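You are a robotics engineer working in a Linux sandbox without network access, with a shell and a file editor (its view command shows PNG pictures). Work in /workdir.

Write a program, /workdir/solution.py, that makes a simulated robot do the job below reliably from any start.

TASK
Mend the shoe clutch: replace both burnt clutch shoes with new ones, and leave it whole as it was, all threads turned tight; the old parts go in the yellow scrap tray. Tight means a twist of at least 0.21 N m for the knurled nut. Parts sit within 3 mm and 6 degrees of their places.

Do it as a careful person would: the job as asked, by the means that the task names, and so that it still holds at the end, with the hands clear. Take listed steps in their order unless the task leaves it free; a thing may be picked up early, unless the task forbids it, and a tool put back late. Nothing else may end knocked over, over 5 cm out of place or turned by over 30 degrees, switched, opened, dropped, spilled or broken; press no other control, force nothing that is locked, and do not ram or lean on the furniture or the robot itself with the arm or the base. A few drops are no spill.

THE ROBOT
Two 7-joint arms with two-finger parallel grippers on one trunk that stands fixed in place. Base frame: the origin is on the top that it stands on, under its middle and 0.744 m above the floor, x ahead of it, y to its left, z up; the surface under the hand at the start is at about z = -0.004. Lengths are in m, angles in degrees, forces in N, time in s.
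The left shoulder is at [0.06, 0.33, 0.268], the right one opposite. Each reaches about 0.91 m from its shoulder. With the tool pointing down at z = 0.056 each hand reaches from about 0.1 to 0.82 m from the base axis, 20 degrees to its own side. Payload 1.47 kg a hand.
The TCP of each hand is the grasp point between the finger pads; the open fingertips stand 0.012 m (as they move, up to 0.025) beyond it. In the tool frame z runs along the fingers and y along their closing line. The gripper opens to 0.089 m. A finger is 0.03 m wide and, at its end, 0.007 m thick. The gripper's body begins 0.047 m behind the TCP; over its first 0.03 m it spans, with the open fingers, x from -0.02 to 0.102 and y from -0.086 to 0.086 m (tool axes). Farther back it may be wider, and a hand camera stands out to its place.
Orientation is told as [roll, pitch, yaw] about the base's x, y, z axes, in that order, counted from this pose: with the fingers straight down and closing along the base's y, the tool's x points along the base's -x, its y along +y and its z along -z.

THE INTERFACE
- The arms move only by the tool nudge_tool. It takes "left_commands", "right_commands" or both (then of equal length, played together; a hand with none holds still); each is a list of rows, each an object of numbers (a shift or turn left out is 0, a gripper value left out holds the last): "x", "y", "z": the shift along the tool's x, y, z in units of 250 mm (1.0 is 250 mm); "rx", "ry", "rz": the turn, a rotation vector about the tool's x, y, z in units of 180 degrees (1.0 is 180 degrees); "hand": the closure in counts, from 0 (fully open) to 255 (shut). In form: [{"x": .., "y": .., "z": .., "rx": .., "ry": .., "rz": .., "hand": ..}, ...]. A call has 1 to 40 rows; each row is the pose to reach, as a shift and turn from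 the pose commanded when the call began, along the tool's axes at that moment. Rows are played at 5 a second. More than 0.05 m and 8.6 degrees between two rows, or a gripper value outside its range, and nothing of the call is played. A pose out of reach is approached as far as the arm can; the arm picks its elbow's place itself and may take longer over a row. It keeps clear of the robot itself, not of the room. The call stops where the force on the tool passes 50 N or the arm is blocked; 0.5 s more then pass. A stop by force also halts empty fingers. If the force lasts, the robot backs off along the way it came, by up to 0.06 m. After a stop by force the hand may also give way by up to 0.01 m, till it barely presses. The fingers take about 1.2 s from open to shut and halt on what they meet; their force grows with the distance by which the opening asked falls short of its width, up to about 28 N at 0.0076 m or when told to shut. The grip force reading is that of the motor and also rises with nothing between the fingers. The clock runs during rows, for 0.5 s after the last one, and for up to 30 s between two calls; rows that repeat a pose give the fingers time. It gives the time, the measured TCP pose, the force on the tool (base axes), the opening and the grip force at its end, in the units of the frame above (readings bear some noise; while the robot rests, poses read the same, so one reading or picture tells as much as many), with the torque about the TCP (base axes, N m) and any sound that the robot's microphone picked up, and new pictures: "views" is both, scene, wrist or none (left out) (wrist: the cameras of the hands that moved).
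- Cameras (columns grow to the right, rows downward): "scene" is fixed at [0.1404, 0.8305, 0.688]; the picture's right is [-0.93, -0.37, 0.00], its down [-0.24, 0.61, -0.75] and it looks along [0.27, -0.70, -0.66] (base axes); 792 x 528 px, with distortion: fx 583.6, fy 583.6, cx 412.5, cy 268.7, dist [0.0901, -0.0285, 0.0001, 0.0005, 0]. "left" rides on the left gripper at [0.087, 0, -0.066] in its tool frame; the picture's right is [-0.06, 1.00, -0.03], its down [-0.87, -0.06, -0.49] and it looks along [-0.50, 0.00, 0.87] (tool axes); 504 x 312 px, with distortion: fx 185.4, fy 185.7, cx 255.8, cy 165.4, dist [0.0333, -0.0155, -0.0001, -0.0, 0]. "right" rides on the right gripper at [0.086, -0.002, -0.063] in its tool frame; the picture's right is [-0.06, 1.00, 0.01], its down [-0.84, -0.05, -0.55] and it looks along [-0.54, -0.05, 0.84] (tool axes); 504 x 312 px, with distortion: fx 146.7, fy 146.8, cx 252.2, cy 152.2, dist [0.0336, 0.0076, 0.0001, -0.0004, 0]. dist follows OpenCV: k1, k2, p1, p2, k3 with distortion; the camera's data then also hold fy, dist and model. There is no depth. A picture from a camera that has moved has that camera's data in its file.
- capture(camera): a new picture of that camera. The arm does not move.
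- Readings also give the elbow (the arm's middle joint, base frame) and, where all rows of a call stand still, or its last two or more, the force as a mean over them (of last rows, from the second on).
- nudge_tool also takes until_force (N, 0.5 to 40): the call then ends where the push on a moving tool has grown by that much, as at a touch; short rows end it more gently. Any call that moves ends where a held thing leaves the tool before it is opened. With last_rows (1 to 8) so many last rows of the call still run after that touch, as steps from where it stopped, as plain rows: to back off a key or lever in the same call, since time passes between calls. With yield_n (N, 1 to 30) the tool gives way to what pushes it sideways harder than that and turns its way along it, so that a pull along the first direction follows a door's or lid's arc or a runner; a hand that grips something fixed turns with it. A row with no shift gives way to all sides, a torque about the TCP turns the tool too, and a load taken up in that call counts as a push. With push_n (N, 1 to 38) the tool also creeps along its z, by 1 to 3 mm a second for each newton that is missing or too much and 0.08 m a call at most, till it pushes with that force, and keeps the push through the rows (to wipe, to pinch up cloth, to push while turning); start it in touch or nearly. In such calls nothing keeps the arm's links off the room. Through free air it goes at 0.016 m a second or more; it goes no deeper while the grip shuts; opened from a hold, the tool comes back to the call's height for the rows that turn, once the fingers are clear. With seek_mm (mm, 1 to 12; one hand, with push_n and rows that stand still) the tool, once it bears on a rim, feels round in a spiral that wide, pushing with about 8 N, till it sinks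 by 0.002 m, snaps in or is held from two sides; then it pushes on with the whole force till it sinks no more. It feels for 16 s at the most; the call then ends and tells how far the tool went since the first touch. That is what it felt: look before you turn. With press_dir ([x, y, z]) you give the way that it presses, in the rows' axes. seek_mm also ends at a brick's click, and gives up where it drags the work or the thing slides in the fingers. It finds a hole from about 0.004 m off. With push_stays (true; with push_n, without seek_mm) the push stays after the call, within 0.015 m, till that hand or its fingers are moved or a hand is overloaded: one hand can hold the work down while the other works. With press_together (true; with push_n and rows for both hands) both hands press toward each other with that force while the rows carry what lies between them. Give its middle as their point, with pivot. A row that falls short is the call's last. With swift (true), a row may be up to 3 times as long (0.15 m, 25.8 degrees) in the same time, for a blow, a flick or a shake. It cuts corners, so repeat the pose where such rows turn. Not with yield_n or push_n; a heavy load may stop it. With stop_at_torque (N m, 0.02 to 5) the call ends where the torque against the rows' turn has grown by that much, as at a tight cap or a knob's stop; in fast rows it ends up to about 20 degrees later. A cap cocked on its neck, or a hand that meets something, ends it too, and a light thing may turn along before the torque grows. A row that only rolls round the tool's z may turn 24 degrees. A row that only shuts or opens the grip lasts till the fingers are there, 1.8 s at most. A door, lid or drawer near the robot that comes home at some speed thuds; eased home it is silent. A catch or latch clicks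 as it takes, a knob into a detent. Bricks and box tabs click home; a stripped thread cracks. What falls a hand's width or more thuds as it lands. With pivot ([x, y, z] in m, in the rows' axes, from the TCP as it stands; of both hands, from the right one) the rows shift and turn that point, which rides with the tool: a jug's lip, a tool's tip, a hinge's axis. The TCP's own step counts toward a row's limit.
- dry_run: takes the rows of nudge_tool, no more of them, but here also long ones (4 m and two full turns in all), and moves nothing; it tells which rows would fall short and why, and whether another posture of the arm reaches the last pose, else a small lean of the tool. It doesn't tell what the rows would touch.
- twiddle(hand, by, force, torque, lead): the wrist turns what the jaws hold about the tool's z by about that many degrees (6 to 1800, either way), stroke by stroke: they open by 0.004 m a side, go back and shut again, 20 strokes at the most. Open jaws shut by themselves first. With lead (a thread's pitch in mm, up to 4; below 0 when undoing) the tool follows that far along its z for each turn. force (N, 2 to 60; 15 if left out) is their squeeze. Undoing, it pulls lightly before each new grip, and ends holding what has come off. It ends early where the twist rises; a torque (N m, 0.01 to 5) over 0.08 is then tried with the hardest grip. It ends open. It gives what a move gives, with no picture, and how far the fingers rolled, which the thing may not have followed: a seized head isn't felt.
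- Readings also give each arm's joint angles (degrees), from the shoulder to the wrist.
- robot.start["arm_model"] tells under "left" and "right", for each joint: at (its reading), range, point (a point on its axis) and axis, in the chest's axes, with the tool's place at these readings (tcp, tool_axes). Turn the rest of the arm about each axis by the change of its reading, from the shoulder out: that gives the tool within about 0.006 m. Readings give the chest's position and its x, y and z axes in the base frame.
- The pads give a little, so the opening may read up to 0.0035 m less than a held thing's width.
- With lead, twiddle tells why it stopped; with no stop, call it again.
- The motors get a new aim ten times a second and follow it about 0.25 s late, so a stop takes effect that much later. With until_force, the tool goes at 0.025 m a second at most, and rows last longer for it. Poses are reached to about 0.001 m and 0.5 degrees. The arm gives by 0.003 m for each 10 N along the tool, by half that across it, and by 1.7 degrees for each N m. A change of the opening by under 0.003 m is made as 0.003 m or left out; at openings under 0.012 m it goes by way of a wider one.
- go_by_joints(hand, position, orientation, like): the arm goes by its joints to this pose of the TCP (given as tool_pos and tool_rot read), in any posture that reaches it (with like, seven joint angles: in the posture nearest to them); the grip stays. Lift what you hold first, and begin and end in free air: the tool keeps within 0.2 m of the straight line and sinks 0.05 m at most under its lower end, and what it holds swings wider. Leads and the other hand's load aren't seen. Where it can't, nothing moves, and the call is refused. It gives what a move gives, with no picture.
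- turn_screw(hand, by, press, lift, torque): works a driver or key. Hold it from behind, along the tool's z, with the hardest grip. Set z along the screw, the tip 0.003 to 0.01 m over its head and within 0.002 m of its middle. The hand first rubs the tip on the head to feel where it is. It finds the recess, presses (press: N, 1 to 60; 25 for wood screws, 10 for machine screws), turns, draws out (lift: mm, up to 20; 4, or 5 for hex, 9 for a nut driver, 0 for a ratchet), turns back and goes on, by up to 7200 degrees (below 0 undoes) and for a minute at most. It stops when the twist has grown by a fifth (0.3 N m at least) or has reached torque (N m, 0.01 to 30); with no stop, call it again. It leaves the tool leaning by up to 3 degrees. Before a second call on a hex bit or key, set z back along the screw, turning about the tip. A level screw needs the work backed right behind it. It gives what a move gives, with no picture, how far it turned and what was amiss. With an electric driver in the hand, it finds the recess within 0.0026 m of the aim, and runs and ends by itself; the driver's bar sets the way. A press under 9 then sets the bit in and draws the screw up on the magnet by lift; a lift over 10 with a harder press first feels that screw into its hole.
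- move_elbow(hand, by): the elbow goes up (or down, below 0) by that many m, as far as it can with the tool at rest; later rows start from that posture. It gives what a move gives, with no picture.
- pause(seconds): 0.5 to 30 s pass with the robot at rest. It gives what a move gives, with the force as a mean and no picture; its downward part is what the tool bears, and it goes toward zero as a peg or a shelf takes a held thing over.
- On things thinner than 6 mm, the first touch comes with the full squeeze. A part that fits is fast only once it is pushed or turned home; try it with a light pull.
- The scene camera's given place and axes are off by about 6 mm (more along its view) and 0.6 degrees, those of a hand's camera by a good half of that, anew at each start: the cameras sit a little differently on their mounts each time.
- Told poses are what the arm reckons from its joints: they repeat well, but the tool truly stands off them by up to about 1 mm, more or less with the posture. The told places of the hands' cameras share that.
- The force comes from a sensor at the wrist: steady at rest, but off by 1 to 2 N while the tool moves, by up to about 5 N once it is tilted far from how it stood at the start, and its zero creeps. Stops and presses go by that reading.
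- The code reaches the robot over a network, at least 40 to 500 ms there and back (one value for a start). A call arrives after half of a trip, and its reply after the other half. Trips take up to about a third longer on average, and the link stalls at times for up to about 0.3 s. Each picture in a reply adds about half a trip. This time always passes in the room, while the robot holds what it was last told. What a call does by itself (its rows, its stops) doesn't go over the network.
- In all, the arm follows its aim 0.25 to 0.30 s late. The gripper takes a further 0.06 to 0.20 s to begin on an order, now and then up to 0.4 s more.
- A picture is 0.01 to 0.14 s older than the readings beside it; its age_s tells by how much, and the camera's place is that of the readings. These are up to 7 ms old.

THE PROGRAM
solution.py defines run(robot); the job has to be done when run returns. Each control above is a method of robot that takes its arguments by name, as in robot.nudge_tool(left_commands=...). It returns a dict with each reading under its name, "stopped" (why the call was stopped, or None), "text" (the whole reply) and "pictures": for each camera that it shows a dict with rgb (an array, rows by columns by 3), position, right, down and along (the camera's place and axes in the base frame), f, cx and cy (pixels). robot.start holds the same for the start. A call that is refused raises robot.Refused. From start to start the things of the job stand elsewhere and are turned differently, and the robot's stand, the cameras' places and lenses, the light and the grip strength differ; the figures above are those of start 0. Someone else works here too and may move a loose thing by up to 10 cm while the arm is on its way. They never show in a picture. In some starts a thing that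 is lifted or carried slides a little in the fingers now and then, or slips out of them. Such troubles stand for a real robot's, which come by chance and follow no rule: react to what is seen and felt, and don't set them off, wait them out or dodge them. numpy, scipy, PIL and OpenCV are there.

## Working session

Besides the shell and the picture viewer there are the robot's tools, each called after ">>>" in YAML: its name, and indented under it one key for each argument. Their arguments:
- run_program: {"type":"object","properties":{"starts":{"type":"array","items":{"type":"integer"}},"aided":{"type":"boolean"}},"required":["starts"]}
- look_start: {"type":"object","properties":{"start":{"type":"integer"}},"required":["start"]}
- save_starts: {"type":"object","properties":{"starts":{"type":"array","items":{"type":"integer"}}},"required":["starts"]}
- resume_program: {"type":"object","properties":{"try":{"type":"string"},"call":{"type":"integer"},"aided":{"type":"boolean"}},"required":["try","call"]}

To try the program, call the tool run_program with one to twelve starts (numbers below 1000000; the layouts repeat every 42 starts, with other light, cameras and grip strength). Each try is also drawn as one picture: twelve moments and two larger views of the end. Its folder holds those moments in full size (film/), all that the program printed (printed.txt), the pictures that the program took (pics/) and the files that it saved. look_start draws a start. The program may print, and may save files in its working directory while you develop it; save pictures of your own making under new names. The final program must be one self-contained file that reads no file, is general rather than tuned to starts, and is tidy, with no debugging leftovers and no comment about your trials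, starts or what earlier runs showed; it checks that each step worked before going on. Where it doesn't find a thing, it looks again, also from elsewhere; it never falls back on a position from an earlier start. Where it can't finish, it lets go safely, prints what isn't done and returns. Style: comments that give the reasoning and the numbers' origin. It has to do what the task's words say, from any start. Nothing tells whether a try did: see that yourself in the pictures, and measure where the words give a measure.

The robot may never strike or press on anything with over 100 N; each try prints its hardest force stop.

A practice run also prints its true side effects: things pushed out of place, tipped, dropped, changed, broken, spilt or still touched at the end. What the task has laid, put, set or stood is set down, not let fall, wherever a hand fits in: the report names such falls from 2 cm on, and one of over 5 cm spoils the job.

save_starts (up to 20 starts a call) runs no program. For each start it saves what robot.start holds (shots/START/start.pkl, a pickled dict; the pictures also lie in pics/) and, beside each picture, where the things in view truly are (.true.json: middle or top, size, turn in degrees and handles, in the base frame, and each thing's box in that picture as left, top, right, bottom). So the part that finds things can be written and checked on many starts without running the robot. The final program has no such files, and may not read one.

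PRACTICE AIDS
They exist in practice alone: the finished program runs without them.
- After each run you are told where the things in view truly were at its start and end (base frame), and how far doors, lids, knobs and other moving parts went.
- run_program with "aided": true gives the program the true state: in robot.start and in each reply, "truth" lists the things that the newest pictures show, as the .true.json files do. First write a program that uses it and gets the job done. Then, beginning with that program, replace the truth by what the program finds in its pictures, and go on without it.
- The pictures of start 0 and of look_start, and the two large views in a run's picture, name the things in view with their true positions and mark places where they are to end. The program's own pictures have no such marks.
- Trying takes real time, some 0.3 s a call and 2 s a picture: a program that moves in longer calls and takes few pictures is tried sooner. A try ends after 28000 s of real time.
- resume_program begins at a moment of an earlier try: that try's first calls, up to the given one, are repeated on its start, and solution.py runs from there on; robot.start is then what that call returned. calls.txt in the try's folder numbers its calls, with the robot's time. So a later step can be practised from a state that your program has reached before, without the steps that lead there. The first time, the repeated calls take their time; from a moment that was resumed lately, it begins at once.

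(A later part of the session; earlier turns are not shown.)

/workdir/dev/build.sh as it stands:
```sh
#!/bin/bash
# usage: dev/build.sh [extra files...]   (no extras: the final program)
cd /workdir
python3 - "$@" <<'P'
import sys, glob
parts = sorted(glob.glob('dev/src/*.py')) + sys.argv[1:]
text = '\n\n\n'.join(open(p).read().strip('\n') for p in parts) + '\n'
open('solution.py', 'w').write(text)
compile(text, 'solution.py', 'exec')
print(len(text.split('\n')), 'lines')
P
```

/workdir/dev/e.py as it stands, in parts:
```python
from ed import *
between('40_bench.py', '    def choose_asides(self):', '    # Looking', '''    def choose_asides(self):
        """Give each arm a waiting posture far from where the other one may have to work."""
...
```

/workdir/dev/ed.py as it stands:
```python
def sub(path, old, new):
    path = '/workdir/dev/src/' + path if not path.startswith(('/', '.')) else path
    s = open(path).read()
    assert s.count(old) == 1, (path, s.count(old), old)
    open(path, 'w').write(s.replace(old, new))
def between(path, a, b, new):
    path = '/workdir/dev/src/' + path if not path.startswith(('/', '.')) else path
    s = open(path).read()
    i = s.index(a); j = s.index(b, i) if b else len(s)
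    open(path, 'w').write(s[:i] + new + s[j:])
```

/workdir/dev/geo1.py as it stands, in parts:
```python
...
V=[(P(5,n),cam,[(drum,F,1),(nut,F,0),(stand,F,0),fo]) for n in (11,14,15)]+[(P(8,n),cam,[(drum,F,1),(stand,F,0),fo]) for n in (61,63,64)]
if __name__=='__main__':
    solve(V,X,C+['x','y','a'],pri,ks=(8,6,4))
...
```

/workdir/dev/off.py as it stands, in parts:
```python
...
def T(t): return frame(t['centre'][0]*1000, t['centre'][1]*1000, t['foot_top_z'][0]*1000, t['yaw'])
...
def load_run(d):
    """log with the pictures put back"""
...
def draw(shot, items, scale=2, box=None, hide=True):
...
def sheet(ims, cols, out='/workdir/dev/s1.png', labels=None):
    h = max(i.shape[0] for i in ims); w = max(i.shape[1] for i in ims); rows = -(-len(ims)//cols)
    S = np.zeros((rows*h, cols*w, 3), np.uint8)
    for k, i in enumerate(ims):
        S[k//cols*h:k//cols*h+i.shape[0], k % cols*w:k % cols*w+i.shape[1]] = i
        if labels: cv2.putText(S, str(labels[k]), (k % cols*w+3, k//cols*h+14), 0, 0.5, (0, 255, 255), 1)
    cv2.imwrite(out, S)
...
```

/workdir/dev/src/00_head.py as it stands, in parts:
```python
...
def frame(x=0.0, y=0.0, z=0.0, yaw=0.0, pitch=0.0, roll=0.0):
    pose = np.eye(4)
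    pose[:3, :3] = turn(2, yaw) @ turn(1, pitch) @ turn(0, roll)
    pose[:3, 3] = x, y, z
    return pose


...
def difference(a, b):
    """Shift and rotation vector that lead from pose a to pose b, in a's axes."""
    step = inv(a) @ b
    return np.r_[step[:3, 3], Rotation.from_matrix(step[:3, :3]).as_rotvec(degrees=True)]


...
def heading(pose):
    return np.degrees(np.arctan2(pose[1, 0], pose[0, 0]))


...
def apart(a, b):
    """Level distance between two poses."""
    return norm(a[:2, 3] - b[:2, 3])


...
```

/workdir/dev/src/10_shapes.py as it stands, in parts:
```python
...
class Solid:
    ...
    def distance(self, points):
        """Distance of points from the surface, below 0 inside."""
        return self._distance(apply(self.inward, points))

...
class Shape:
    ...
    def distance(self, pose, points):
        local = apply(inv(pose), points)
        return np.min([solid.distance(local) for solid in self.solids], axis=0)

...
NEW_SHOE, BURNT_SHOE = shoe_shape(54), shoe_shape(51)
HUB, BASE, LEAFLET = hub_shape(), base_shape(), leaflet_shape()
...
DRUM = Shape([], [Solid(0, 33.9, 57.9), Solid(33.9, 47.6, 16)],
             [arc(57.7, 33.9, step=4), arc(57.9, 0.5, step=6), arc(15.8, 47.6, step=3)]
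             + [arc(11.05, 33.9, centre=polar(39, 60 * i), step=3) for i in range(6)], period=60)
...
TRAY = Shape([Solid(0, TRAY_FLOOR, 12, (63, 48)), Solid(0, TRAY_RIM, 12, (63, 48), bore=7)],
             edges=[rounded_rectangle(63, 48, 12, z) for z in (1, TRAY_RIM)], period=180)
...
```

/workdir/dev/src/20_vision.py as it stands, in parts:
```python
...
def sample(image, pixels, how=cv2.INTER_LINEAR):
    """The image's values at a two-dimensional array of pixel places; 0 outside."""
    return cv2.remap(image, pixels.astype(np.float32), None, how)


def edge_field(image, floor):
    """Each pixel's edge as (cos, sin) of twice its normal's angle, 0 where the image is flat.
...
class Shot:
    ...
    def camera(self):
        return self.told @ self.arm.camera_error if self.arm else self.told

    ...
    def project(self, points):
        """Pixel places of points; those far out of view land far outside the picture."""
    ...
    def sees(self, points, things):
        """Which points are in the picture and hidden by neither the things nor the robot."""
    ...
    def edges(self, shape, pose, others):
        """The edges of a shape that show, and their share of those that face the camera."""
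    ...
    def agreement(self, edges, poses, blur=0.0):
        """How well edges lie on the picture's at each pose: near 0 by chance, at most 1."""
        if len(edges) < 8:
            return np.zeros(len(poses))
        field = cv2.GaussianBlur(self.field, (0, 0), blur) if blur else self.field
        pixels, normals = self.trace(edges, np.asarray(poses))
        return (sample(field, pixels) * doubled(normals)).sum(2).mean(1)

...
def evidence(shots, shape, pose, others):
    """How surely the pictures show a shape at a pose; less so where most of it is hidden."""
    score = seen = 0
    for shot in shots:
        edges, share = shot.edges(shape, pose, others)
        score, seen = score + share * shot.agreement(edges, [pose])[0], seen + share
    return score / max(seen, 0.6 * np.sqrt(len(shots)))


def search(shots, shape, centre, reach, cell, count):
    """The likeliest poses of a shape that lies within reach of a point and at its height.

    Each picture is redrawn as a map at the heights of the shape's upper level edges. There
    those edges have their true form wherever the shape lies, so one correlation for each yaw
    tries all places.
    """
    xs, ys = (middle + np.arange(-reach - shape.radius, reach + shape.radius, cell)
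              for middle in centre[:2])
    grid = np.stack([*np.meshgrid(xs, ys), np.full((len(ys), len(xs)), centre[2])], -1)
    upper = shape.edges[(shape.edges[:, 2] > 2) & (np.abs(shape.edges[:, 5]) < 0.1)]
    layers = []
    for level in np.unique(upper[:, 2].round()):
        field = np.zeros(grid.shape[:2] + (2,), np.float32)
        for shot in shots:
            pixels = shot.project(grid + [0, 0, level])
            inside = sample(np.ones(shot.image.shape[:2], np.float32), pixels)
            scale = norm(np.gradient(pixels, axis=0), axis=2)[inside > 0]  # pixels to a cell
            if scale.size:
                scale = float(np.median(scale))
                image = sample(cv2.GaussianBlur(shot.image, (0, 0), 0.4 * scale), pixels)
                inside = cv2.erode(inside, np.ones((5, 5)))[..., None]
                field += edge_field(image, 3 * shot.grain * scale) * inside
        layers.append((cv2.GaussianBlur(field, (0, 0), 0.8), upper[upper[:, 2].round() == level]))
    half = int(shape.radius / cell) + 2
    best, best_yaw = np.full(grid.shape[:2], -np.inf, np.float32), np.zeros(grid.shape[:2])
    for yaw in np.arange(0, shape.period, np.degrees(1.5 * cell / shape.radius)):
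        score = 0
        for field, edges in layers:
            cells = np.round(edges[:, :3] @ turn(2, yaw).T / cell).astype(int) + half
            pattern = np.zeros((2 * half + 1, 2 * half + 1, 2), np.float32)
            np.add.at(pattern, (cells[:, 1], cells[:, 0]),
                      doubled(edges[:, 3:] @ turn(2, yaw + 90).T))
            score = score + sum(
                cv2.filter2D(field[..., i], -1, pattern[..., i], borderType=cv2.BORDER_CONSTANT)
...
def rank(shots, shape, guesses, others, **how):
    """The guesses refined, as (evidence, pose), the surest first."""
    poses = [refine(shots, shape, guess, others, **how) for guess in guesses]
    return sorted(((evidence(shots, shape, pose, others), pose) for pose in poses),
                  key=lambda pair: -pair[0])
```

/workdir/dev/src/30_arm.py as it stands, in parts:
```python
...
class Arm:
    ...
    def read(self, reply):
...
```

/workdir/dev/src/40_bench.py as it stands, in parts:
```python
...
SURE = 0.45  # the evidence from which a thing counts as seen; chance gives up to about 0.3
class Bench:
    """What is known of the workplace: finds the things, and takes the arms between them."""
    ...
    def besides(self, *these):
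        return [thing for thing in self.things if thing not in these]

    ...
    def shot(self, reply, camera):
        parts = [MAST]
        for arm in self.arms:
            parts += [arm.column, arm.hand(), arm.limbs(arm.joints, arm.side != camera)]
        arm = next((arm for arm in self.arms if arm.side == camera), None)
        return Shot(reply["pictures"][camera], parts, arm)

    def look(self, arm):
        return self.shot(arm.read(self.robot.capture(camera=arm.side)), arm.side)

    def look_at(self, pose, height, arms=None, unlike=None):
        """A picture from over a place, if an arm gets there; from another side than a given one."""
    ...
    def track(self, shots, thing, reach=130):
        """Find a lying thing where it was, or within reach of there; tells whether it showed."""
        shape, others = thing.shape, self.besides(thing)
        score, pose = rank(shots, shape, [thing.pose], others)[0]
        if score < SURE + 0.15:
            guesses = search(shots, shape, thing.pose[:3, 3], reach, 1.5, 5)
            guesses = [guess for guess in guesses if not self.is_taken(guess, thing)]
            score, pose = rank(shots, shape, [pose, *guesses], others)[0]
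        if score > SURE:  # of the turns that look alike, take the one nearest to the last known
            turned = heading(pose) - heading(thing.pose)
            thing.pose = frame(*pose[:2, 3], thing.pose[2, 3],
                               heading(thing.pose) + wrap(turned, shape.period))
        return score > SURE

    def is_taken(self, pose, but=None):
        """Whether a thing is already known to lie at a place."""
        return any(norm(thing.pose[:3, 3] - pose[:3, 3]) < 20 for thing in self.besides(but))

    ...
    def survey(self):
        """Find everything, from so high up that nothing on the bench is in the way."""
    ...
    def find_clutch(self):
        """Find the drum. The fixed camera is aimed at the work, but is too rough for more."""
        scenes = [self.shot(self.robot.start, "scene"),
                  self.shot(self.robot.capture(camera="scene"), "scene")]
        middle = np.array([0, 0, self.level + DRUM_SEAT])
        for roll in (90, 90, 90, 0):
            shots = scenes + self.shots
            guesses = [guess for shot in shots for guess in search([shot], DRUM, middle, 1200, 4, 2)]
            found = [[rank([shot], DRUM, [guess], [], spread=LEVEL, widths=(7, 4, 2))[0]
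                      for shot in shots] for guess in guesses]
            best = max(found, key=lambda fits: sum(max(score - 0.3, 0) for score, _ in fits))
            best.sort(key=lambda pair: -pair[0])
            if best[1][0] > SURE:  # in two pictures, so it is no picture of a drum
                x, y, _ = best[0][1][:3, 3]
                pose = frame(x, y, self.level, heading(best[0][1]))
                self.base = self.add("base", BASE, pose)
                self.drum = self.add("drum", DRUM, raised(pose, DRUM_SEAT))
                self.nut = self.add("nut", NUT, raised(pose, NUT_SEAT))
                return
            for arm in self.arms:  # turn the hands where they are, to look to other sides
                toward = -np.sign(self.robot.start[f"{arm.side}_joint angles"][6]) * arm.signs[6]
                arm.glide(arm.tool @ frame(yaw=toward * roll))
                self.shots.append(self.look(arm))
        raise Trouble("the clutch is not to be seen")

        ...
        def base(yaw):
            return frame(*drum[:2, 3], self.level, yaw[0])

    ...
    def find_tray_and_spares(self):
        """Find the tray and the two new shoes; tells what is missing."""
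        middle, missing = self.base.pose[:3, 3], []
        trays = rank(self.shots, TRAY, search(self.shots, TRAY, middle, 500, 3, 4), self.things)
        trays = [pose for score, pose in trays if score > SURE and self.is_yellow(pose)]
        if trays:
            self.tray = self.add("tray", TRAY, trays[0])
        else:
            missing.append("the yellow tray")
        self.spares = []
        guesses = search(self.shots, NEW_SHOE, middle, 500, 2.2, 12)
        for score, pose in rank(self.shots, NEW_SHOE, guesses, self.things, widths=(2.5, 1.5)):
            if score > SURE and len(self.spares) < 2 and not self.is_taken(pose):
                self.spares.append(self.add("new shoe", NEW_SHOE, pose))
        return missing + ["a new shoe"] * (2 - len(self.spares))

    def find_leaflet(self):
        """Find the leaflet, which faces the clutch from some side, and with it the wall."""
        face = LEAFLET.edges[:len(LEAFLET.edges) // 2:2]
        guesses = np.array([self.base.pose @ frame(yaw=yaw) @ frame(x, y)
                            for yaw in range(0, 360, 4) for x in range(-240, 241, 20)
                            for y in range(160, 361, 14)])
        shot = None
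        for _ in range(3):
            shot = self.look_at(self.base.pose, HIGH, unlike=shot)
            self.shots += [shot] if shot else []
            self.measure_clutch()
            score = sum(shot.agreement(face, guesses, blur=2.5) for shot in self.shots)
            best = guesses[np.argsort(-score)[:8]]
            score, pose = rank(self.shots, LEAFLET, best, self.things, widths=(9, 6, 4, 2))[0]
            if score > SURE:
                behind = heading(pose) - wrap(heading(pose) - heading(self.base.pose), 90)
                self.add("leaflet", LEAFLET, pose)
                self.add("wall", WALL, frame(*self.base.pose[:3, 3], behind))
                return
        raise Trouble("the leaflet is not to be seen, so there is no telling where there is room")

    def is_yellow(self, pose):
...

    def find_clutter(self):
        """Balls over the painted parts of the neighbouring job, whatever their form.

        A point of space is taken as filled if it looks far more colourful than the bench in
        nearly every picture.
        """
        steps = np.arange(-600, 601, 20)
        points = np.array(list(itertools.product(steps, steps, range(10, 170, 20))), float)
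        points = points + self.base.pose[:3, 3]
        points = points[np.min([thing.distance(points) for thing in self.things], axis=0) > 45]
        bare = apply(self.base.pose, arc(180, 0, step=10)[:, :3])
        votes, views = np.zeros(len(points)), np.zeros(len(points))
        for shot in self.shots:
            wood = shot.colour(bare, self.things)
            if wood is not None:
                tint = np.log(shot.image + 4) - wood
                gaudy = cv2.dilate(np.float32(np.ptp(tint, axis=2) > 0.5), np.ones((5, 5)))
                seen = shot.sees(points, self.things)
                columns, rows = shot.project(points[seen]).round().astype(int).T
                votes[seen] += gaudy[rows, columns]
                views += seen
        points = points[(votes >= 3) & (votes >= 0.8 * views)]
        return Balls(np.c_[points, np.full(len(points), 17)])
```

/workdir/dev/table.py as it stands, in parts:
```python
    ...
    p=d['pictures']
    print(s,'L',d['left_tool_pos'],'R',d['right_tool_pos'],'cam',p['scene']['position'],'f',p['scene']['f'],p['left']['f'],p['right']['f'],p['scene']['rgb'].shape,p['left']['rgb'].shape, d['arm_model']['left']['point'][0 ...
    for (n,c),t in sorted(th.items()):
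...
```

```bash
cd /workdir && ls runs/017_start0 && python3 - <<'E'
import sys; sys.path.insert(0,'dev')
from ed import *
sub('40_bench.py', "self.shot(arm.read(self.robot.capture(camera=arm.side)), arm.side)", "self.shot(self.robot.capture(camera=arm.side), arm.side)")
E
cat > dev/rec.py <<'E'


# ---- practice only: record every call for replay ----
import pickle as _pickle, time as _time, traceback as _tb
_NOTES = []
def note(*a):
    _NOTES.append('[%d] t=%s ' % (len(REC.log) - 1, REC.now) + ' '.join(np.array2string(x, precision=2, suppress_small=True, max_line_width=200) if isinstance(x, np.ndarray) else '%.2f' % x if isinstance(x, float) else str(x) for x in a))
class _Rec:
    def __init__(s, robot):
        s._r = robot; s.start = robot.start; s.Refused = robot.Refused; s.truth = {}; s.now = 0
        s.log = [('start', {}, s._slim(robot.start))]
    def _slim(s, r):
        r = dict(r); s.now = r.get('time_s', s.now)
        r['pictures'] = {k: {a: b for a, b in p.items() if a != 'rgb'} for k, p in (r.get('pictures') or {}).items()}
        if r.get('truth'): s.truth = r['truth']
        return r
    def __getattr__(s, name):
        f = getattr(s._r, name)
        def call(**kw):
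            try: r = f(**kw)
            except s.Refused as e:
                s.log.append((name, kw, str(e))); note('REFUSED', name, e); raise
            s.log.append((name, kw, s._slim(r)))
            odd = [l for l in r['text'].split('\n') if not l.startswith(('left_', 'right_', 'chest', 'time_s', 'taken', 'pictures')) and 'joints allow' not in l and 'by as much as was asked' not in l]
            if odd and name not in ('dry_run', 'capture'): note(name, ' | '.join(odd)[:260])
            return r
        return call
_run = run
def run(robot):
    global REC
    REC = _Rec(robot); t = _time.process_time()
    try: _run(REC)
    except Exception: note(_tb.format_exc()); print(_tb.format_exc()[-400:])
    finally:
        note('cpu %.0f s' % (_time.process_time() - t))
        _pickle.dump(REC.log, open('log.pkl', 'wb')); open('notes.txt', 'w').write('\n'.join(_NOTES) + '\n')
E
cat > dev/collect.py <<'E'
def run(robot):
    b = Bench(robot)
    try: b.survey()
    except Trouble as e: print('TROUBLE', e); return
    print([(t.name, np.round(t.pose[:3, 3]).tolist(), round(heading(t.pose))) for t in b.things if t.name not in ('nut','wall','clutter')], len(b.things[-1].shape.radii))
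    for a in b.arms:
        s = b.look_at(b.base.pose, 150, [a]); s and b.look_at(b.base.pose, 150, [a], s)
    for t in b.spares: b.look_at(t.pose, 120)
E
dev/build.sh dev/collect.py dev/rec.py
```

```text
calls.txt
film
film.png
log.pkl
pics
printed.txt
solution.py
1260 lines
```

>>> run_program:
  starts: [33]
  aided: true

```text
start 33: the program ran to its end; ended at 13 s after 7 calls; force stops 0; side effects: none; picture: runs/018_start33/film.png
truly, at the start (base frame, m): side plate middle [0.195, 0.275, 0.052], turned -80.0 degrees; clutch drum middle [0.195, 0.275, 0.051], turned -80.0 degrees; relined clutch shoe middle [0.207, 0.039, 0.001], turned 3.0 degrees; relined clutch shoe middle [0.237, 0.16, 0.001], turned -84.0 degrees; knurled nut middle [0.195, 0.275, 0.081], turned -80.0 degrees; yellow scrap tray top [0.118, 0.58, -0.005], turned -70.0 degrees; leaflet middle [0.46, 0.336, 0.124], turned -100.0 degrees; wheel hood middle [0.277, -0.226, 0.063], turned -32.0 degrees; tool rest middle [0.403, -0.232, 0.031], turned -32.0 degrees; peg holder middle [0.357, -0.203, 0.008], turned -32.0 degrees; yellow scrap tray middle [0.118, 0.58, 0.005], turned -70.0 degrees
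truly, at the end (base frame, m): side plate middle [0.195, 0.275, 0.052], turned -80.0 degrees; clutch drum middle [0.195, 0.275, 0.051], turned -80.0 degrees; relined clutch shoe middle [0.207, 0.039, 0.001], turned 3.0 degrees; relined clutch shoe middle [0.237, 0.16, 0.001], turned -84.0 degrees; knurled nut middle [0.195, 0.275, 0.081], turned -80.0 degrees; yellow scrap tray top [0.118, 0.58, -0.005], turned -70.0 degrees; leaflet middle [0.46, 0.336, 0.124], turned -100.0 degrees; yellow scrap tray middle [0.118, 0.58, 0.005], turned -70.0 degrees
^^^^^^^^^
  File "solution.py", line 352, in sample
    return cv2.remap(image, pixels.astype(np.float32), None, how)
           ~~~~~~~~~^^^^^^^^^^^^^^^^^^^^^^^^^^^^^^^^^^^^^^^^^^^^^
cv2.error: OpenCV(4.12.0) /io/opencv/modules/imgproc/src/imgwarp.cpp:1713: error: (-215:Assertion failed) dst.cols < SHRT_MAX && dst.rows < SHRT_MAX && src.cols < SHRT_MAX && src.rows < SHRT_MAX in function 'remap'
```

```bash
cd /workdir && python3 - <<'E'
import sys; sys.path.insert(0,'dev')
from ed import *
sub('40_bench.py', "for y in range(160, 361, 14)])", "for y in range(160, 361, 16)])")
E
cat >> dev/off.py <<'E'
class Replay:
    """gives the recorded replies in turn, whatever is asked"""
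    class Refused(Exception): pass
    class End(Exception): pass
    def __init__(s, d): s.L = load_run(d if d.startswith('/') else '/workdir/runs/'+d); s.start = s.L[0][2]; s.i = 0
    def truths(s):
        tr = {}
        for _, _, r in s.L:
            for t in (isinstance(r, dict) and r.get('truth') or []):
                if 'centre' in t: tr[(t['name'], round(t['centre'][0], 2), round(t['centre'][1], 2))] = t
        return list(tr.values())
    def __getattr__(s, name):
        def call(**kw):
            s.i += 1
            if s.i >= len(s.L) or s.L[s.i][0] != name: raise s.End(f'{s.i} {name}')
            if isinstance(s.L[s.i][2], str): raise s.Refused(s.L[s.i][2])
            return s.L[s.i][2]
        return call
E
cd dev && cat > t2.py <<'E'
from off import *
import time
r=Replay('018_start33'); b=Bench(r); t=time.time()
try: b.survey()
except r.End as e: print('end',e)
print(time.time()-t,[(t.name, np.round(t.pose[:3, 3]).tolist(), round(heading(t.pose))) for t in b.things])
print(b.find_tray_and_spares(), time.time()-t); print(len(b.find_clutter().radii), time.time()-t)
print([(t.name, np.round(t.pose[:3, 3]).tolist(), round(heading(t.pose))) for t in b.things])
E
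python3 t2.py
```

```text
end 8 go_by_joints
10.437591314315796 [('base', [192.0, 271.0, -7.0], 9), ('drum', [192.0, 271.0, 29.0], 39), ('nut', [192.0, 271.0, 76.0], 39), ('leaflet', [465.0, 329.0, -6.0], -102), ('wall', [192.0, 271.0, -7.0], -81)]
['the yellow tray'] 14.011392593383789
62 14.261676788330078
[('base', [192.0, 271.0, -7.0], 9), ('drum', [192.0, 271.0, 29.0], 39), ('nut', [192.0, 271.0, 76.0], 39), ('leaflet', [465.0, 329.0, -6.0], -102), ('wall', [192.0, 271.0, -7.0], -81), ('new shoe', [395.0, 370.0, -7.0], 175), ('new shoe', [241.0, 159.0, -7.0], -85)]
```

```bash
cd /workdir && dev/build.sh dev/collect.py dev/rec.py
```

```text
1260 lines
```

>>> run_program:
  starts: [33,3,23,30,13,10]
  aided: true

```text
start 33: the program ran to its end; ended at 86 s after 37 calls; force stops 0; side effects: none; picture: runs/019_start33/film.png
truly, at the start (base frame, m): side plate middle [0.195, 0.275, 0.052], turned -80.0 degrees; clutch drum middle [0.195, 0.275, 0.051], turned -80.0 degrees; relined clutch shoe middle [0.207, 0.039, 0.001], turned 3.0 degrees; relined clutch shoe middle [0.237, 0.16, 0.001], turned -84.0 degrees; knurled nut middle [0.195, 0.275, 0.081], turned -80.0 degrees; yellow scrap tray top [0.118, 0.58, -0.005], turned -70.0 degrees; leaflet middle [0.46, 0.336, 0.124], turned -100.0 degrees; wheel hood middle [0.277, -0.226, 0.063], turned -32.0 degrees; tool rest middle [0.403, -0.232, 0.031], turned -32.0 degrees; peg holder middle [0.357, -0.203, 0.008], turned -32.0 degrees; yellow scrap tray middle [0.118, 0.58, 0.005], turned -70.0 degrees
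truly, at the end (base frame, m): side plate middle [0.195, 0.275, 0.052], turned -80.0 degrees; clutch drum middle [0.195, 0.275, 0.051], turned -80.0 degrees; relined clutch shoe middle [0.207, 0.039, 0.001], turned 3.0 degrees; relined clutch shoe middle [0.237, 0.16, 0.001], turned -84.0 degrees; relined clutch shoe middle [0.161, 0.269, 0.035], turned -170.0 degrees; knurled nut middle [0.195, 0.275, 0.081], turned -80.0 degrees; burnt clutch shoe middle [0.217, 0.25, 0.035], turned -50.0 degrees; burnt clutch shoe middle [0.206, 0.307, 0.035], turned 70.0 degrees; yellow scrap tray top [0.118, 0.58, -0.005], turned -70.0 degrees; leaflet middle [0.46, 0.336, 0.124], turned -100.0 degrees; wheel hood middle [0.277, -0.226, 0.063], turned -32.0 degrees; peg holder middle [0.357, -0.203, 0.008], turned -32.0 degrees
[('base', [194.0, 275.0, -10.0], 11), ('drum', [194.0, 275.0, 26.0], 40), ('leaflet', [466.0, 329.0, -6.0], -101), ('tray', [116.0, 580.0, -10.0], 110), ('new shoe', [397.0, 370.0, -10.0], 170), ('new shoe', [236.0, 161.0, -10.0], -84)] 72

start 3: the program ran to its end; ended at 62 s after 35 calls; force stops 0; side effects: none; picture: runs/019_start3/film.png
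truly, at the start (base frame, m): side plate middle [0.2, 0.172, 0.051], turned -143.0 degrees; clutch drum middle [0.201, 0.172, 0.049], turned -143.0 degrees; relined clutch shoe middle [0.254, 0.289, 0.0], turned 65.0 degrees; relined clutch shoe middle [0.121, 0.105, 0.0], turned 34.0 degrees; knurled nut middle [0.201, 0.172, 0.08], turned -143.0 degrees; yellow scrap tray top [0.441, 0.373, -0.006], turned -155.0 degrees; leaflet middle [0.422, -0.015, 0.123], turned -140.0 degrees; yellow scrap tray middle [0.441, 0.373, 0.004], turned -155.0 degrees
truly, at the end (base frame, m): side plate middle [0.2, 0.172, 0.051], turned -143.0 degrees; clutch drum middle [0.201, 0.172, 0.049], turned -143.0 degrees; relined clutch shoe middle [0.254, 0.289, 0.0], turned 65.0 degrees; relined clutch shoe middle [0.121, 0.105, 0.0], turned 34.0 degrees; relined clutch shoe middle [0.18, 0.2, 0.034], turned 127.0 degrees; knurled nut middle [0.201, 0.172, 0.08], turned -143.0 degrees; burnt clutch shoe middle [0.234, 0.176, 0.034], turned 7.0 degrees; leaflet middle [0.422, -0.015, 0.123], turned -140.0 degrees; yellow scrap tray middle [0.441, 0.373, 0.004], turned -155.0 degrees
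[('base', [201.0, 172.0, -10.0], 37), ('drum', [201.0, 172.0, 26.0], 37), ('leaflet', [421.0, -12.0, -7.0], -141), ('tray', [441.0, 373.0, -9.0], 25), ('new shoe', [254.0, 289.0, -9.0], 66), ('new shoe', [121.0, 105.0, -10.0], 34)] 54

start 23: the program ran to its end; ended at 123 s after 47 calls; force stops 0; side effects: none; picture: runs/019_start23/film.png
truly, at the start (base frame, m): side plate middle [0.2, 0.264, 0.059], turned -125.0 degrees; clutch drum middle [0.201, 0.264, 0.058], turned -125.0 degrees; relined clutch shoe middle [0.16, 0.43, 0.009], turned 113.0 degrees; relined clutch shoe middle [-0.021, 0.118, 0.009], turned 33.0 degrees; knurled nut middle [0.201, 0.264, 0.088], turned -125.0 degrees; burnt clutch shoe middle [0.198, 0.23, 0.043], turned -95.0 degrees; yellow scrap tray top [0.352, 0.516, 0.003], turned -107.0 degrees; yellow scrap tray middle [0.352, 0.516, 0.013], turned -107.0 degrees
truly, at the end (base frame, m): side plate middle [0.2, 0.264, 0.059], turned -125.0 degrees; clutch drum middle [0.201, 0.264, 0.058], turned -125.0 degrees; relined clutch shoe middle [0.16, 0.43, 0.009], turned 113.0 degrees; relined clutch shoe middle [-0.021, 0.118, 0.009], turned 33.0 degrees; knurled nut middle [0.201, 0.264, 0.088], turned -125.0 degrees; yellow scrap tray top [0.352, 0.516, 0.003], turned -107.0 degrees; wheel hood middle [-0.085, -0.076, 0.071], turned -120.0 degrees; peg holder middle [-0.059, -0.154, 0.016], turned -120.0 degrees; tool rest middle [-0.086, -0.202, 0.038], turned -120.0 degrees; leaflet middle [0.39, 0.102, 0.131], turned -109.0 degrees
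[('base', [200.0, 265.0, -1.0], 55), ('drum', [200.0, 265.0, 35.0], 55), ('leaflet', [391.0, 102.0, -5.0], -109), ('tray', [351.0, 519.0, -1.0], 74), ('new shoe', [159.0, 432.0, -1.0], 113), ('new shoe', [-21.0, 118.0, -2.0], 34)] 187

start 30: the program ran to its end; ended at 90 s after 37 calls; force stops 0; side effects: none; picture: runs/019_start30/film.png
truly, at the start (base frame, m): side plate middle [0.249, 0.145, 0.052], turned -136.0 degrees; clutch drum middle [0.249, 0.145, 0.051], turned -136.0 degrees; relined clutch shoe middle [0.156, 0.07, 0.002], turned 153.0 degrees; relined clutch shoe middle [-0.094, 0.068, 0.002], turned 29.0 degrees; knurled nut middle [0.249, 0.145, 0.081], turned -136.0 degrees; burnt clutch shoe middle [0.282, 0.153, 0.036], turned 14.0 degrees; yellow scrap tray top [0.472, 0.357, -0.004], turned -142.0 degrees; leaflet middle [0.449, -0.045, 0.124], turned -130.0 degrees; yellow scrap tray middle [0.472, 0.357, 0.006], turned -142.0 degrees
truly, at the end (base frame, m): side plate middle [0.249, 0.145, 0.052], turned -136.0 degrees; clutch drum middle [0.249, 0.145, 0.051], turned -136.0 degrees; relined clutch shoe middle [0.156, 0.07, 0.002], turned 153.0 degrees; relined clutch shoe middle [-0.094, 0.068, 0.002], turned 29.0 degrees; knurled nut middle [0.249, 0.145, 0.081], turned -136.0 degrees; burnt clutch shoe middle [0.24, 0.113, 0.036], turned -106.0 degrees; yellow scrap tray top [0.472, 0.357, -0.004], turned -142.0 degrees; leaflet middle [0.449, -0.045, 0.124], turned -130.0 degrees; yellow scrap tray middle [0.472, 0.357, 0.006], turned -142.0 degrees
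[('base', [249.0, 146.0, -9.0], 44), ('drum', [249.0, 146.0, 27.0], 44), ('leaflet', [449.0, -44.0, -6.0], -129), ('tray', [473.0, 360.0, -9.0], 38), ('new shoe', [157.0, 71.0, -9.0], 153), ('new shoe', [427.0, 66.0, -9.0], 132)] 103

start 13: the program ran to its end; ended at 65 s after 35 calls; force stops 0; side effects: none; picture: runs/019_start13/film.png
truly, at the start (base frame, m): side plate middle [0.221, -0.002, 0.053], turned -104.0 degrees; clutch drum middle [0.221, -0.002, 0.052], turned -104.0 degrees; relined clutch shoe middle [0.329, 0.083, 0.002], turned 13.0 degrees; relined clutch shoe middle [0.184, -0.288, 0.002], turned 98.0 degrees; knurled nut middle [0.221, -0.002, 0.082], turned -104.0 degrees; burnt clutch shoe middle [0.23, -0.034, 0.036], turned -74.0 degrees; burnt clutch shoe middle [0.245, 0.022, 0.036], turned 46.0 degrees; yellow scrap tray top [0.27, 0.275, -0.004], turned -85.0 degrees; leaflet middle [0.477, -0.153, 0.125], turned -102.0 degrees; yellow scrap tray middle [0.27, 0.275, 0.006], turned -85.0 degrees
truly, at the end (base frame, m): side plate middle [0.221, -0.002, 0.053], turned -104.0 degrees; clutch drum middle [0.221, -0.002, 0.052], turned -104.0 degrees; relined clutch shoe middle [0.329, 0.083, 0.002], turned 13.0 degrees; relined clutch shoe middle [0.184, -0.288, 0.002], turned 98.0 degrees; knurled nut middle [0.221, -0.002, 0.082], turned -104.0 degrees; burnt clutch shoe middle [0.23, -0.034, 0.036], turned -74.0 degrees; yellow scrap tray top [0.27, 0.275, -0.004], turned -85.0 degrees; leaflet middle [0.477, -0.153, 0.125], turned -102.0 degrees; yellow scrap tray middle [0.27, 0.275, 0.006], turned -85.0 degrees
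[('base', [222.0, -2.0, -5.0], 76), ('drum', [222.0, -2.0, 31.0], 15), ('leaflet', [477.0, -153.0, -5.0], -102), ('tray', [272.0, 276.0, -4.0], 95), ('new shoe', [186.0, -287.0, -5.0], 98), ('new shoe', [331.0, 83.0, -4.0], 12)] 65

start 10: the program ran to its end; ended at 73 s after 37 calls; force stops 0; side effects: none; picture: runs/019_start10/film.png
truly, at the start (base frame, m): side plate middle [0.264, 0.315, 0.058], turned -94.0 degrees; clutch drum middle [0.265, 0.316, 0.057], turned -94.0 degrees; relined clutch shoe middle [0.289, -0.049, 0.007], turned 51.0 degrees; relined clutch shoe middle [0.181, 0.071, 0.007], turned -63.0 degrees; knurled nut middle [0.265, 0.316, 0.087], turned -94.0 degrees; burnt clutch shoe middle [0.279, 0.285, 0.041], turned -64.0 degrees; yellow scrap tray top [0.276, 0.636, 0.001], turned -107.0 degrees; wheel hood middle [0.163, -0.147, 0.069], turned -87.0 degrees; leaflet middle [0.453, 0.257, 0.13], turned -97.0 degrees; yellow scrap tray middle [0.276, 0.636, 0.011], turned -107.0 degrees; tool rest middle [0.23, -0.253, 0.037], turned -87.0 degrees
truly, at the end (base frame, m): side plate middle [0.264, 0.315, 0.058], turned -94.0 degrees; clutch drum middle [0.265, 0.316, 0.057], turned -94.0 degrees; relined clutch shoe middle [0.289, -0.049, 0.007], turned 51.0 degrees; relined clutch shoe middle [0.181, 0.071, 0.007], turned -63.0 degrees; knurled nut middle [0.265, 0.316, 0.087], turned -94.0 degrees; burnt clutch shoe middle [0.279, 0.285, 0.041], turned -64.0 degrees; yellow scrap tray top [0.276, 0.636, 0.001], turned -107.0 degrees; wheel hood middle [0.163, -0.147, 0.069], turned -87.0 degrees; peg holder middle [0.227, -0.198, 0.014], turned -87.0 degrees; leaflet middle [0.453, 0.257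, 0.13], turned -97.0 degrees
[('base', [265.0, 315.0, -3.0], 86), ('drum', [265.0, 315.0, 32.0], 26), ('leaflet', [454.0, 256.0, -4.0], -97), ('tray', [274.0, 638.0, -4.0], 73), ('new shoe', [290.0, -50.0, -3.0], 51), ('new shoe', [183.0, 71.0, -3.0], -63)] 115
```

```bash
cd /workdir/dev && cat > sv.py <<'E'
from off import *
import time
def replay(d):
    r=Replay(d); b=Bench(r)
    # moves are taken from the log: skip to the next picture
    def look(arm):
        while True:
            r.i+=1
            if r.i>=len(r.L): raise r.End('end')
            n,kw,rep=r.L[r.i]
            if n=='capture' and kw['camera']!='scene': return b.shot(rep,kw['camera'])
            if isinstance(rep,dict) and 'left_tool_pos' in rep:
                for a in b.arms: a.read(rep)
    b.look_at=lambda *a,**k: look(None); b.next_shot=lambda: look(None)
    return r,b
if __name__=='__main__':
  for d in sys.argv[1:]:
    r,b=replay(d); t=time.time(); b.survey(); tr=r.truths()
    print(d,'%.0fs'%(time.time()-t),len(b.shots))
    fixed=b.besides(*b.spares,b.things[-1])
    g=search(b.shots, NEW_SHOE, b.base.pose[:3,3], 500, 2.2, 12)
    for i,gg in enumerate(g[:8]):
        s,p=rank(b.shots, NEW_SHOE, [gg], fixed, widths=(2.5, 1.5))[0]
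        e=min(apart(p,T(x)) for x in tr if 'relined' in x['name'])
        sh=[round(float(s_.edges(NEW_SHOE,p,fixed)[1]),1) for s_ in b.shots]
        if s>.3 or e<5: print('  ',i,'%.2f'%s,np.round(p[:2,3]),'err %.1f'%e,'share %.1f'%sum(sh))
E
python3 sv.py 019_start33 019_start3 019_start23 & python3 sv.py 019_start30 019_start13 019_start10 > /tmp/o2; wait; cat /tmp/o2
```

```text
019_start33 18s 10
   0 0.72 [236. 161.] err 1.3 share 6.9
   1 0.66 [206.  39.] err 1.4 share 6.9
   2 0.76 [397. 370.] err 256.6 share 2.2
   4 0.55 [355. 214.] err 130.0 share 4.2
   5 0.66 [361. 232.] err 143.8 share 3.5
   6 0.46 [387. 379.] err 251.0 share 4.4
   7 0.67 [360. 221.] err 137.7 share 3.4
019_start3 17s 10
   0 0.86 [254. 289.] err 0.4 share 5.7
   1 0.85 [121. 105.] err 0.4 share 4.3
   2 0.45 [378.  69.] err 237.3 share 5.7
   3 0.33 [426. 314.] err 174.2 share 5.2
   5 0.53 [421.  96.] err 255.0 share 4.4
019_start23 16s 10
   0 0.84 [-21. 118.] err 0.6 share 4.4
   1 0.84 [159. 432.] err 2.2 share 3.7
   2 0.37 [303. 106.] err 221.3 share 4.1
   3 0.34 [386. 472.] err 230.1 share 3.6
   5 0.34 [336. 151.] err 211.2 share 0.7
   6 0.41 [333. 144.] err 213.1 share 0.9
019_start30 18s 10
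   0 0.80 [157.  71.] err 1.3 share 5.3
   2 0.53 [427.  66.] err 227.0 share 5.0
   3 0.46 [371. -10.] err 229.1 share 4.5
   4 0.31 [470. 298.] err 276.6 share 5.2
   5 0.31 [397.  73.] err 197.7 share 9.9
   6 0.38 [386.  26.] err 216.2 share 6.6
019_start13 17s 10
   0 0.66 [331.  83.] err 1.8 share 8.0
   1 0.70 [ 186. -287.] err 1.6 share 6.1
   2 0.43 [288. 192.] err 115.9 share 6.9
   5 0.37 [324. 241.] err 158.4 share 5.6
   6 0.35 [335. 257.] err 174.1 share 7.2
   7 0.41 [308. 279.] err 197.0 share 5.9
019_start10 17s 10
   0 0.79 [290. -50.] err 1.1 share 7.0
   1 0.74 [183.  71.] err 1.5 share 7.0
   3 0.72 [362. 142.] err 194.8 share 3.0
   6 0.72 [360. 108.] err 172.2 share 2.2
   7 0.74 [360. 124.] err 186.4 share 2.9
```

```bash
cd /workdir/dev && cat > t2.py <<'E'
from sv import *
r,b=replay('019_start30'); b.survey()
tr=r.truths()
cl=b.things[-1].shape.centres
ims=[]
for s in b.shots[4:10]:
    im=draw(s,[(t.shape,t.pose,(0,255,0),b.besides(t)) for t in b.things if t.name in('drum','tray','leaflet','new shoe')]+[(NEW_SHOE,frame(-94,68,b.level,29),(0,0,255))],scale=1.5)
    for u,v in s.project(cl): cv2.circle(im,(int(u*1.5),int(v*1.5)),1,(255,0,255),-1)
    ims.append(im)
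sheet(ims,2)
E
python3 t2.py
```

```text
(no output)
```

View /workdir/dev/s1.png

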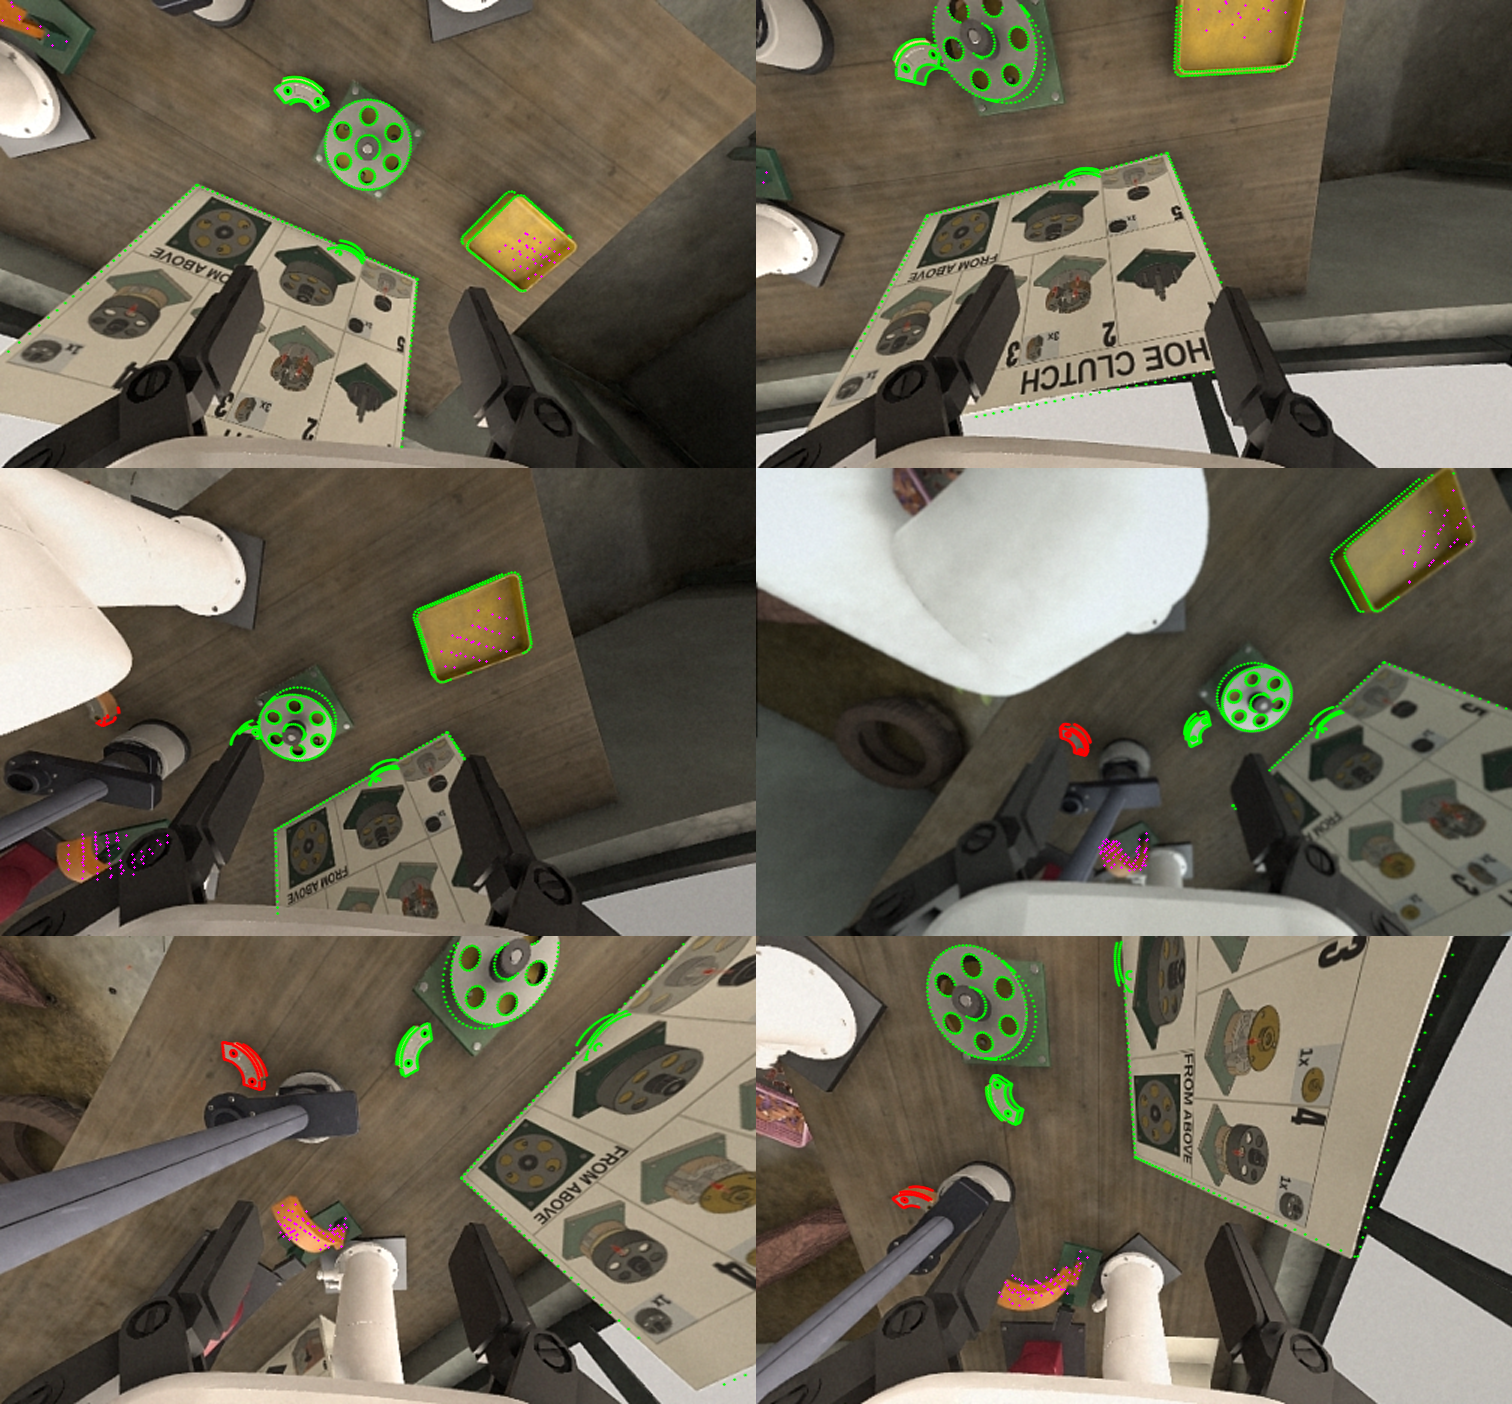

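```bash
cd /workdir/dev && python3 - <<'E'
from ed import *
sub('20_vision.py', "def search(shots, shape, centre, reach, cell, count):", "def search(shots, shape, centre, others, reach, cell, count):")
sub('20_vision.py', """        field = np.zeros(grid.shape[:2] + (2,), np.float32)
        for shot in shots:
            pixels = shot.project(grid + [0, 0, level])
            inside = sample(np.ones(shot.image.shape[:2], np.float32), pixels)
""", """        field, views = np.zeros(grid.shape[:2] + (2,), np.float32), np.float32(1)
        coarse = grid[2::5, 2::5] + [0, 0, level]
        for shot in shots:
            pixels = shot.project(grid + [0, 0, level])
            shown = shot.sees(coarse.reshape(-1, 3), others).reshape(coarse.shape[:2])
            inside = cv2.resize(np.float32(shown), grid.shape[1::-1])
            inside *= sample(np.ones(shot.image.shape[:2], np.float32), pixels)
""")
sub('20_vision.py', """                field += edge_field(image, 3 * shot.grain * scale) * inside
        layers.append((cv2.GaussianBlur(field, (0, 0), 0.8), upper[upper[:, 2].round() == level]))
""", """                field += edge_field(image, 3 * shot.grain * scale) * inside
                views = views + inside
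        field = cv2.GaussianBlur(field / np.sqrt(views), (0, 0), 0.8)
        layers.append((field, upper[upper[:, 2].round() == level]))
""")
sub('20_vision.py', """        score, seen = score + share * shot.agreement(edges, [pose])[0], seen + share
    return score / max(seen, 0.6 * np.sqrt(len(shots)))
""", """        score, seen = score + share ** 2 * shot.agreement(edges, [pose])[0], seen + share ** 2
    return score / max(seen, 0.45 * np.sqrt(len(shots)))
""")
sub('40_bench.py', "search(shots, shape, thing.pose[:3, 3], reach, 1.5, 5)", "search(shots, shape, thing.pose[:3, 3], others, reach, 1.5, 5)")
sub('40_bench.py', "search([shot], DRUM, middle, 1200, 4, 2)]", "search([shot], DRUM, middle, [], 1200, 4, 2)]")
sub('40_bench.py', """        trays = rank(self.shots, TRAY, search(self.shots, TRAY, middle, 500, 3, 4), self.things)
        trays = [pose for score, pose in trays if score > SURE and self.is_yellow(pose)]
""", """        guesses = search(self.shots, TRAY, middle, self.things, 500, 3, 4)
        trays = [pose for score, pose in rank(self.shots, TRAY, guesses, self.things)
                 if score > SURE and self.is_yellow(pose)]
""")
sub('40_bench.py', "NEW_SHOE, middle, 500, 2.2, 12)", "NEW_SHOE, middle, self.things, 500, 2.2, 12)")
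sub('40_bench.py', "any(norm(thing.pose[:3, 3] - pose[:3, 3]) < 20 for thing in self.besides(but))", "any(thing.distance(pose[None, :3, 3])[0] < 8 for thing in self.besides(but))")
sub('40_bench.py', """                seen = shot.sees(points, self.things)
""", """                eye = shot.camera[:3, 3]
                behind = eye + (points - eye) * (eye[2] - self.level) / (eye[2] - points[:, 2:])
                seen = shot.sees(behind, self.things)  # no known thing lies on the same ray
""")
sub('/workdir/dev/sv.py', "b.base.pose[:3,3], 500", "b.base.pose[:3,3], fixed, 500")
sub('/workdir/dev/sv.py', "len(b.shots))", "len(b.shots),'clutter',len(b.things[-1].shape.radii),'nearest %.0f'%min([999,*norm(b.things[-1].shape.centres[:,:2]-b.base.pose[:2,3],axis=1)]), 'tray %.2f'%evidence(b.shots,TRAY,b.tray.pose,b.besides(b.tray)), 'leaf %.2f'%evidence(b.shots[:5],LEAFLET,b.things[3].pose,b.things[:3]))")
E
python3 sv.py 019_start33 019_start3 019_start23 & python3 sv.py 019_start30 019_start13 019_start10 > /tmp/o2; wait; cat /tmp/o2
```

```text
019_start33 17s 10 clutter 64 nearest 432 tray 0.89 leaf 0.48
   0 0.72 [236. 161.] err 1.3 share 6.9
   1 0.66 [206.  39.] err 1.4 share 6.9
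   4 0.62 [362. 250.] err 153.7 share 3.8
   5 0.55 [380. 358.] err 236.5 share 4.2
   7 0.59 [353. 208.] err 125.1 share 3.9
019_start3 17s 10 clutter 16 nearest 388 tray 0.93 leaf 0.88
   0 0.85 [254. 289.] err 0.4 share 5.7
   1 0.86 [121. 105.] err 0.4 share 4.3
   2 0.32 [483. 381.] err 246.3 share 5.4
   3 0.31 [476. 398.] err 247.4 share 5.6
019_start23 17s 10 clutter 57 nearest 272 tray 0.87 leaf 0.74
   0 0.84 [-21. 118.] err 0.6 share 4.4
   1 0.84 [159. 432.] err 2.2 share 3.7
   4 0.33 [382. 520.] err 240.1 share 4.8
   7 0.34 [363. 488.] err 211.0 share 4.7
019_start30 17s 10 clutter 45 nearest 312 tray 0.89 leaf 0.79
   0 0.81 [157.  71.] err 1.3 share 5.3
   1 0.79 [-94.  69.] err 0.7 share 2.9
019_start13 17s 10 clutter 16 nearest 201 tray 0.78 leaf 0.81
   0 0.46 [328.  87.] err 3.6 share 8.0
   1 0.42 [286. 190.] err 114.9 share 7.9
   2 0.34 [201. 265.] err 222.4 share 5.5
   3 0.38 [275. 323.] err 245.7 share 5.6
   4 0.38 [287. 292.] err 212.8 share 5.8
   5 0.37 [295. 249.] err 169.2 share 5.5
   6 0.37 [254. 306.] err 235.4 share 5.4
   7 0.48 [ 180. -299.] err 11.8 share 6.2
019_start10 18s 10 clutter 46 nearest 428 tray 0.83 leaf 0.87
   0 0.79 [290. -50.] err 1.1 share 7.0
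   1 0.74 [183.  71.] err 1.5 share 7.0
   5 0.31 [308. 663.] err 353.5 share 5.2
   7 0.30 [271. 673.] err 357.0 share 4.8
```

```bash
cd /workdir/dev && cat > t2.py <<'E'
from sv import *
ims=[]
for d,sel in (('019_start13',(4,5,8)),('019_start33',(2,3,4))):
    r,b=replay(d); b.survey()
    print([(t.name, np.round(t.pose[:3, 3]).tolist(), round(heading(t.pose))) for t in b.things])
    print([ (s.data['f'], round(s.grain,1)) for s in b.shots[2:4]], [difference(np.eye(4),a.camera_error) for a in b.arms])
    cl=b.things[-1].shape.centres
    for s in [b.shots[i] for i in sel]:
        im=draw(s,[(t.shape,t.pose,(0,255,0),b.besides(t)) for t in b.things if t.name in('leaflet',)],scale=1.3)
        for u,v in s.project(cl): cv2.circle(im,(int(u*1.3),int(v*1.3)),1,(255,0,255),-1)
        ims.append(im)
sheet(ims,3)
E
python3 t2.py
```

```text
[('base', [235.0, 0.0, -17.0], 65), ('drum', [235.0, 0.0, 19.0], 13), ('nut', [235.0, 0.0, 66.0], 13), ('leaflet', [476.0, -153.0, -5.0], -102), ('wall', [235.0, 2.0, -13.0], -113), ('tray', [268.0, 282.0, -16.0], 95), ('new shoe', [180.0, -299.0, -17.0], 103), ('new shoe', [328.0, 87.0, -16.0], 15), ('clutter', [0.0, 0.0, 0.0], 0)]
[(168.8, 0.8), (170.4, 0.9)] [array([-0.64,  1.03,  4.89,  0.06, -0.09, -0.18]), array([-6.37, -3.15, -3.51, -0.7 , -0.07,  0.2 ])]
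[('base', [194.0, 275.0, -10.0], 11), ('drum', [194.0, 275.0, 26.0], 40), ('nut', [194.0, 275.0, 73.0], 40), ('leaflet', [465.0, 330.0, -6.0], -102), ('wall', [193.0, 271.0, -7.0], -81), ('tray', [116.0, 580.0, -10.0], 110), ('new shoe', [236.0, 161.0, -10.0], -84), ('new shoe', [206.0, 39.0, -10.0], 3), ('clutter', [0.0, 0.0, 0.0], 0)]
[(185.9, 1.3), (147.7, 1.6)] [array([ 0.67,  2.39, -0.47, -0.08,  0.11,  0.01]), array([-5.33,  2.52, -6.61,  0.11,  0.22, -0.2 ])]
```

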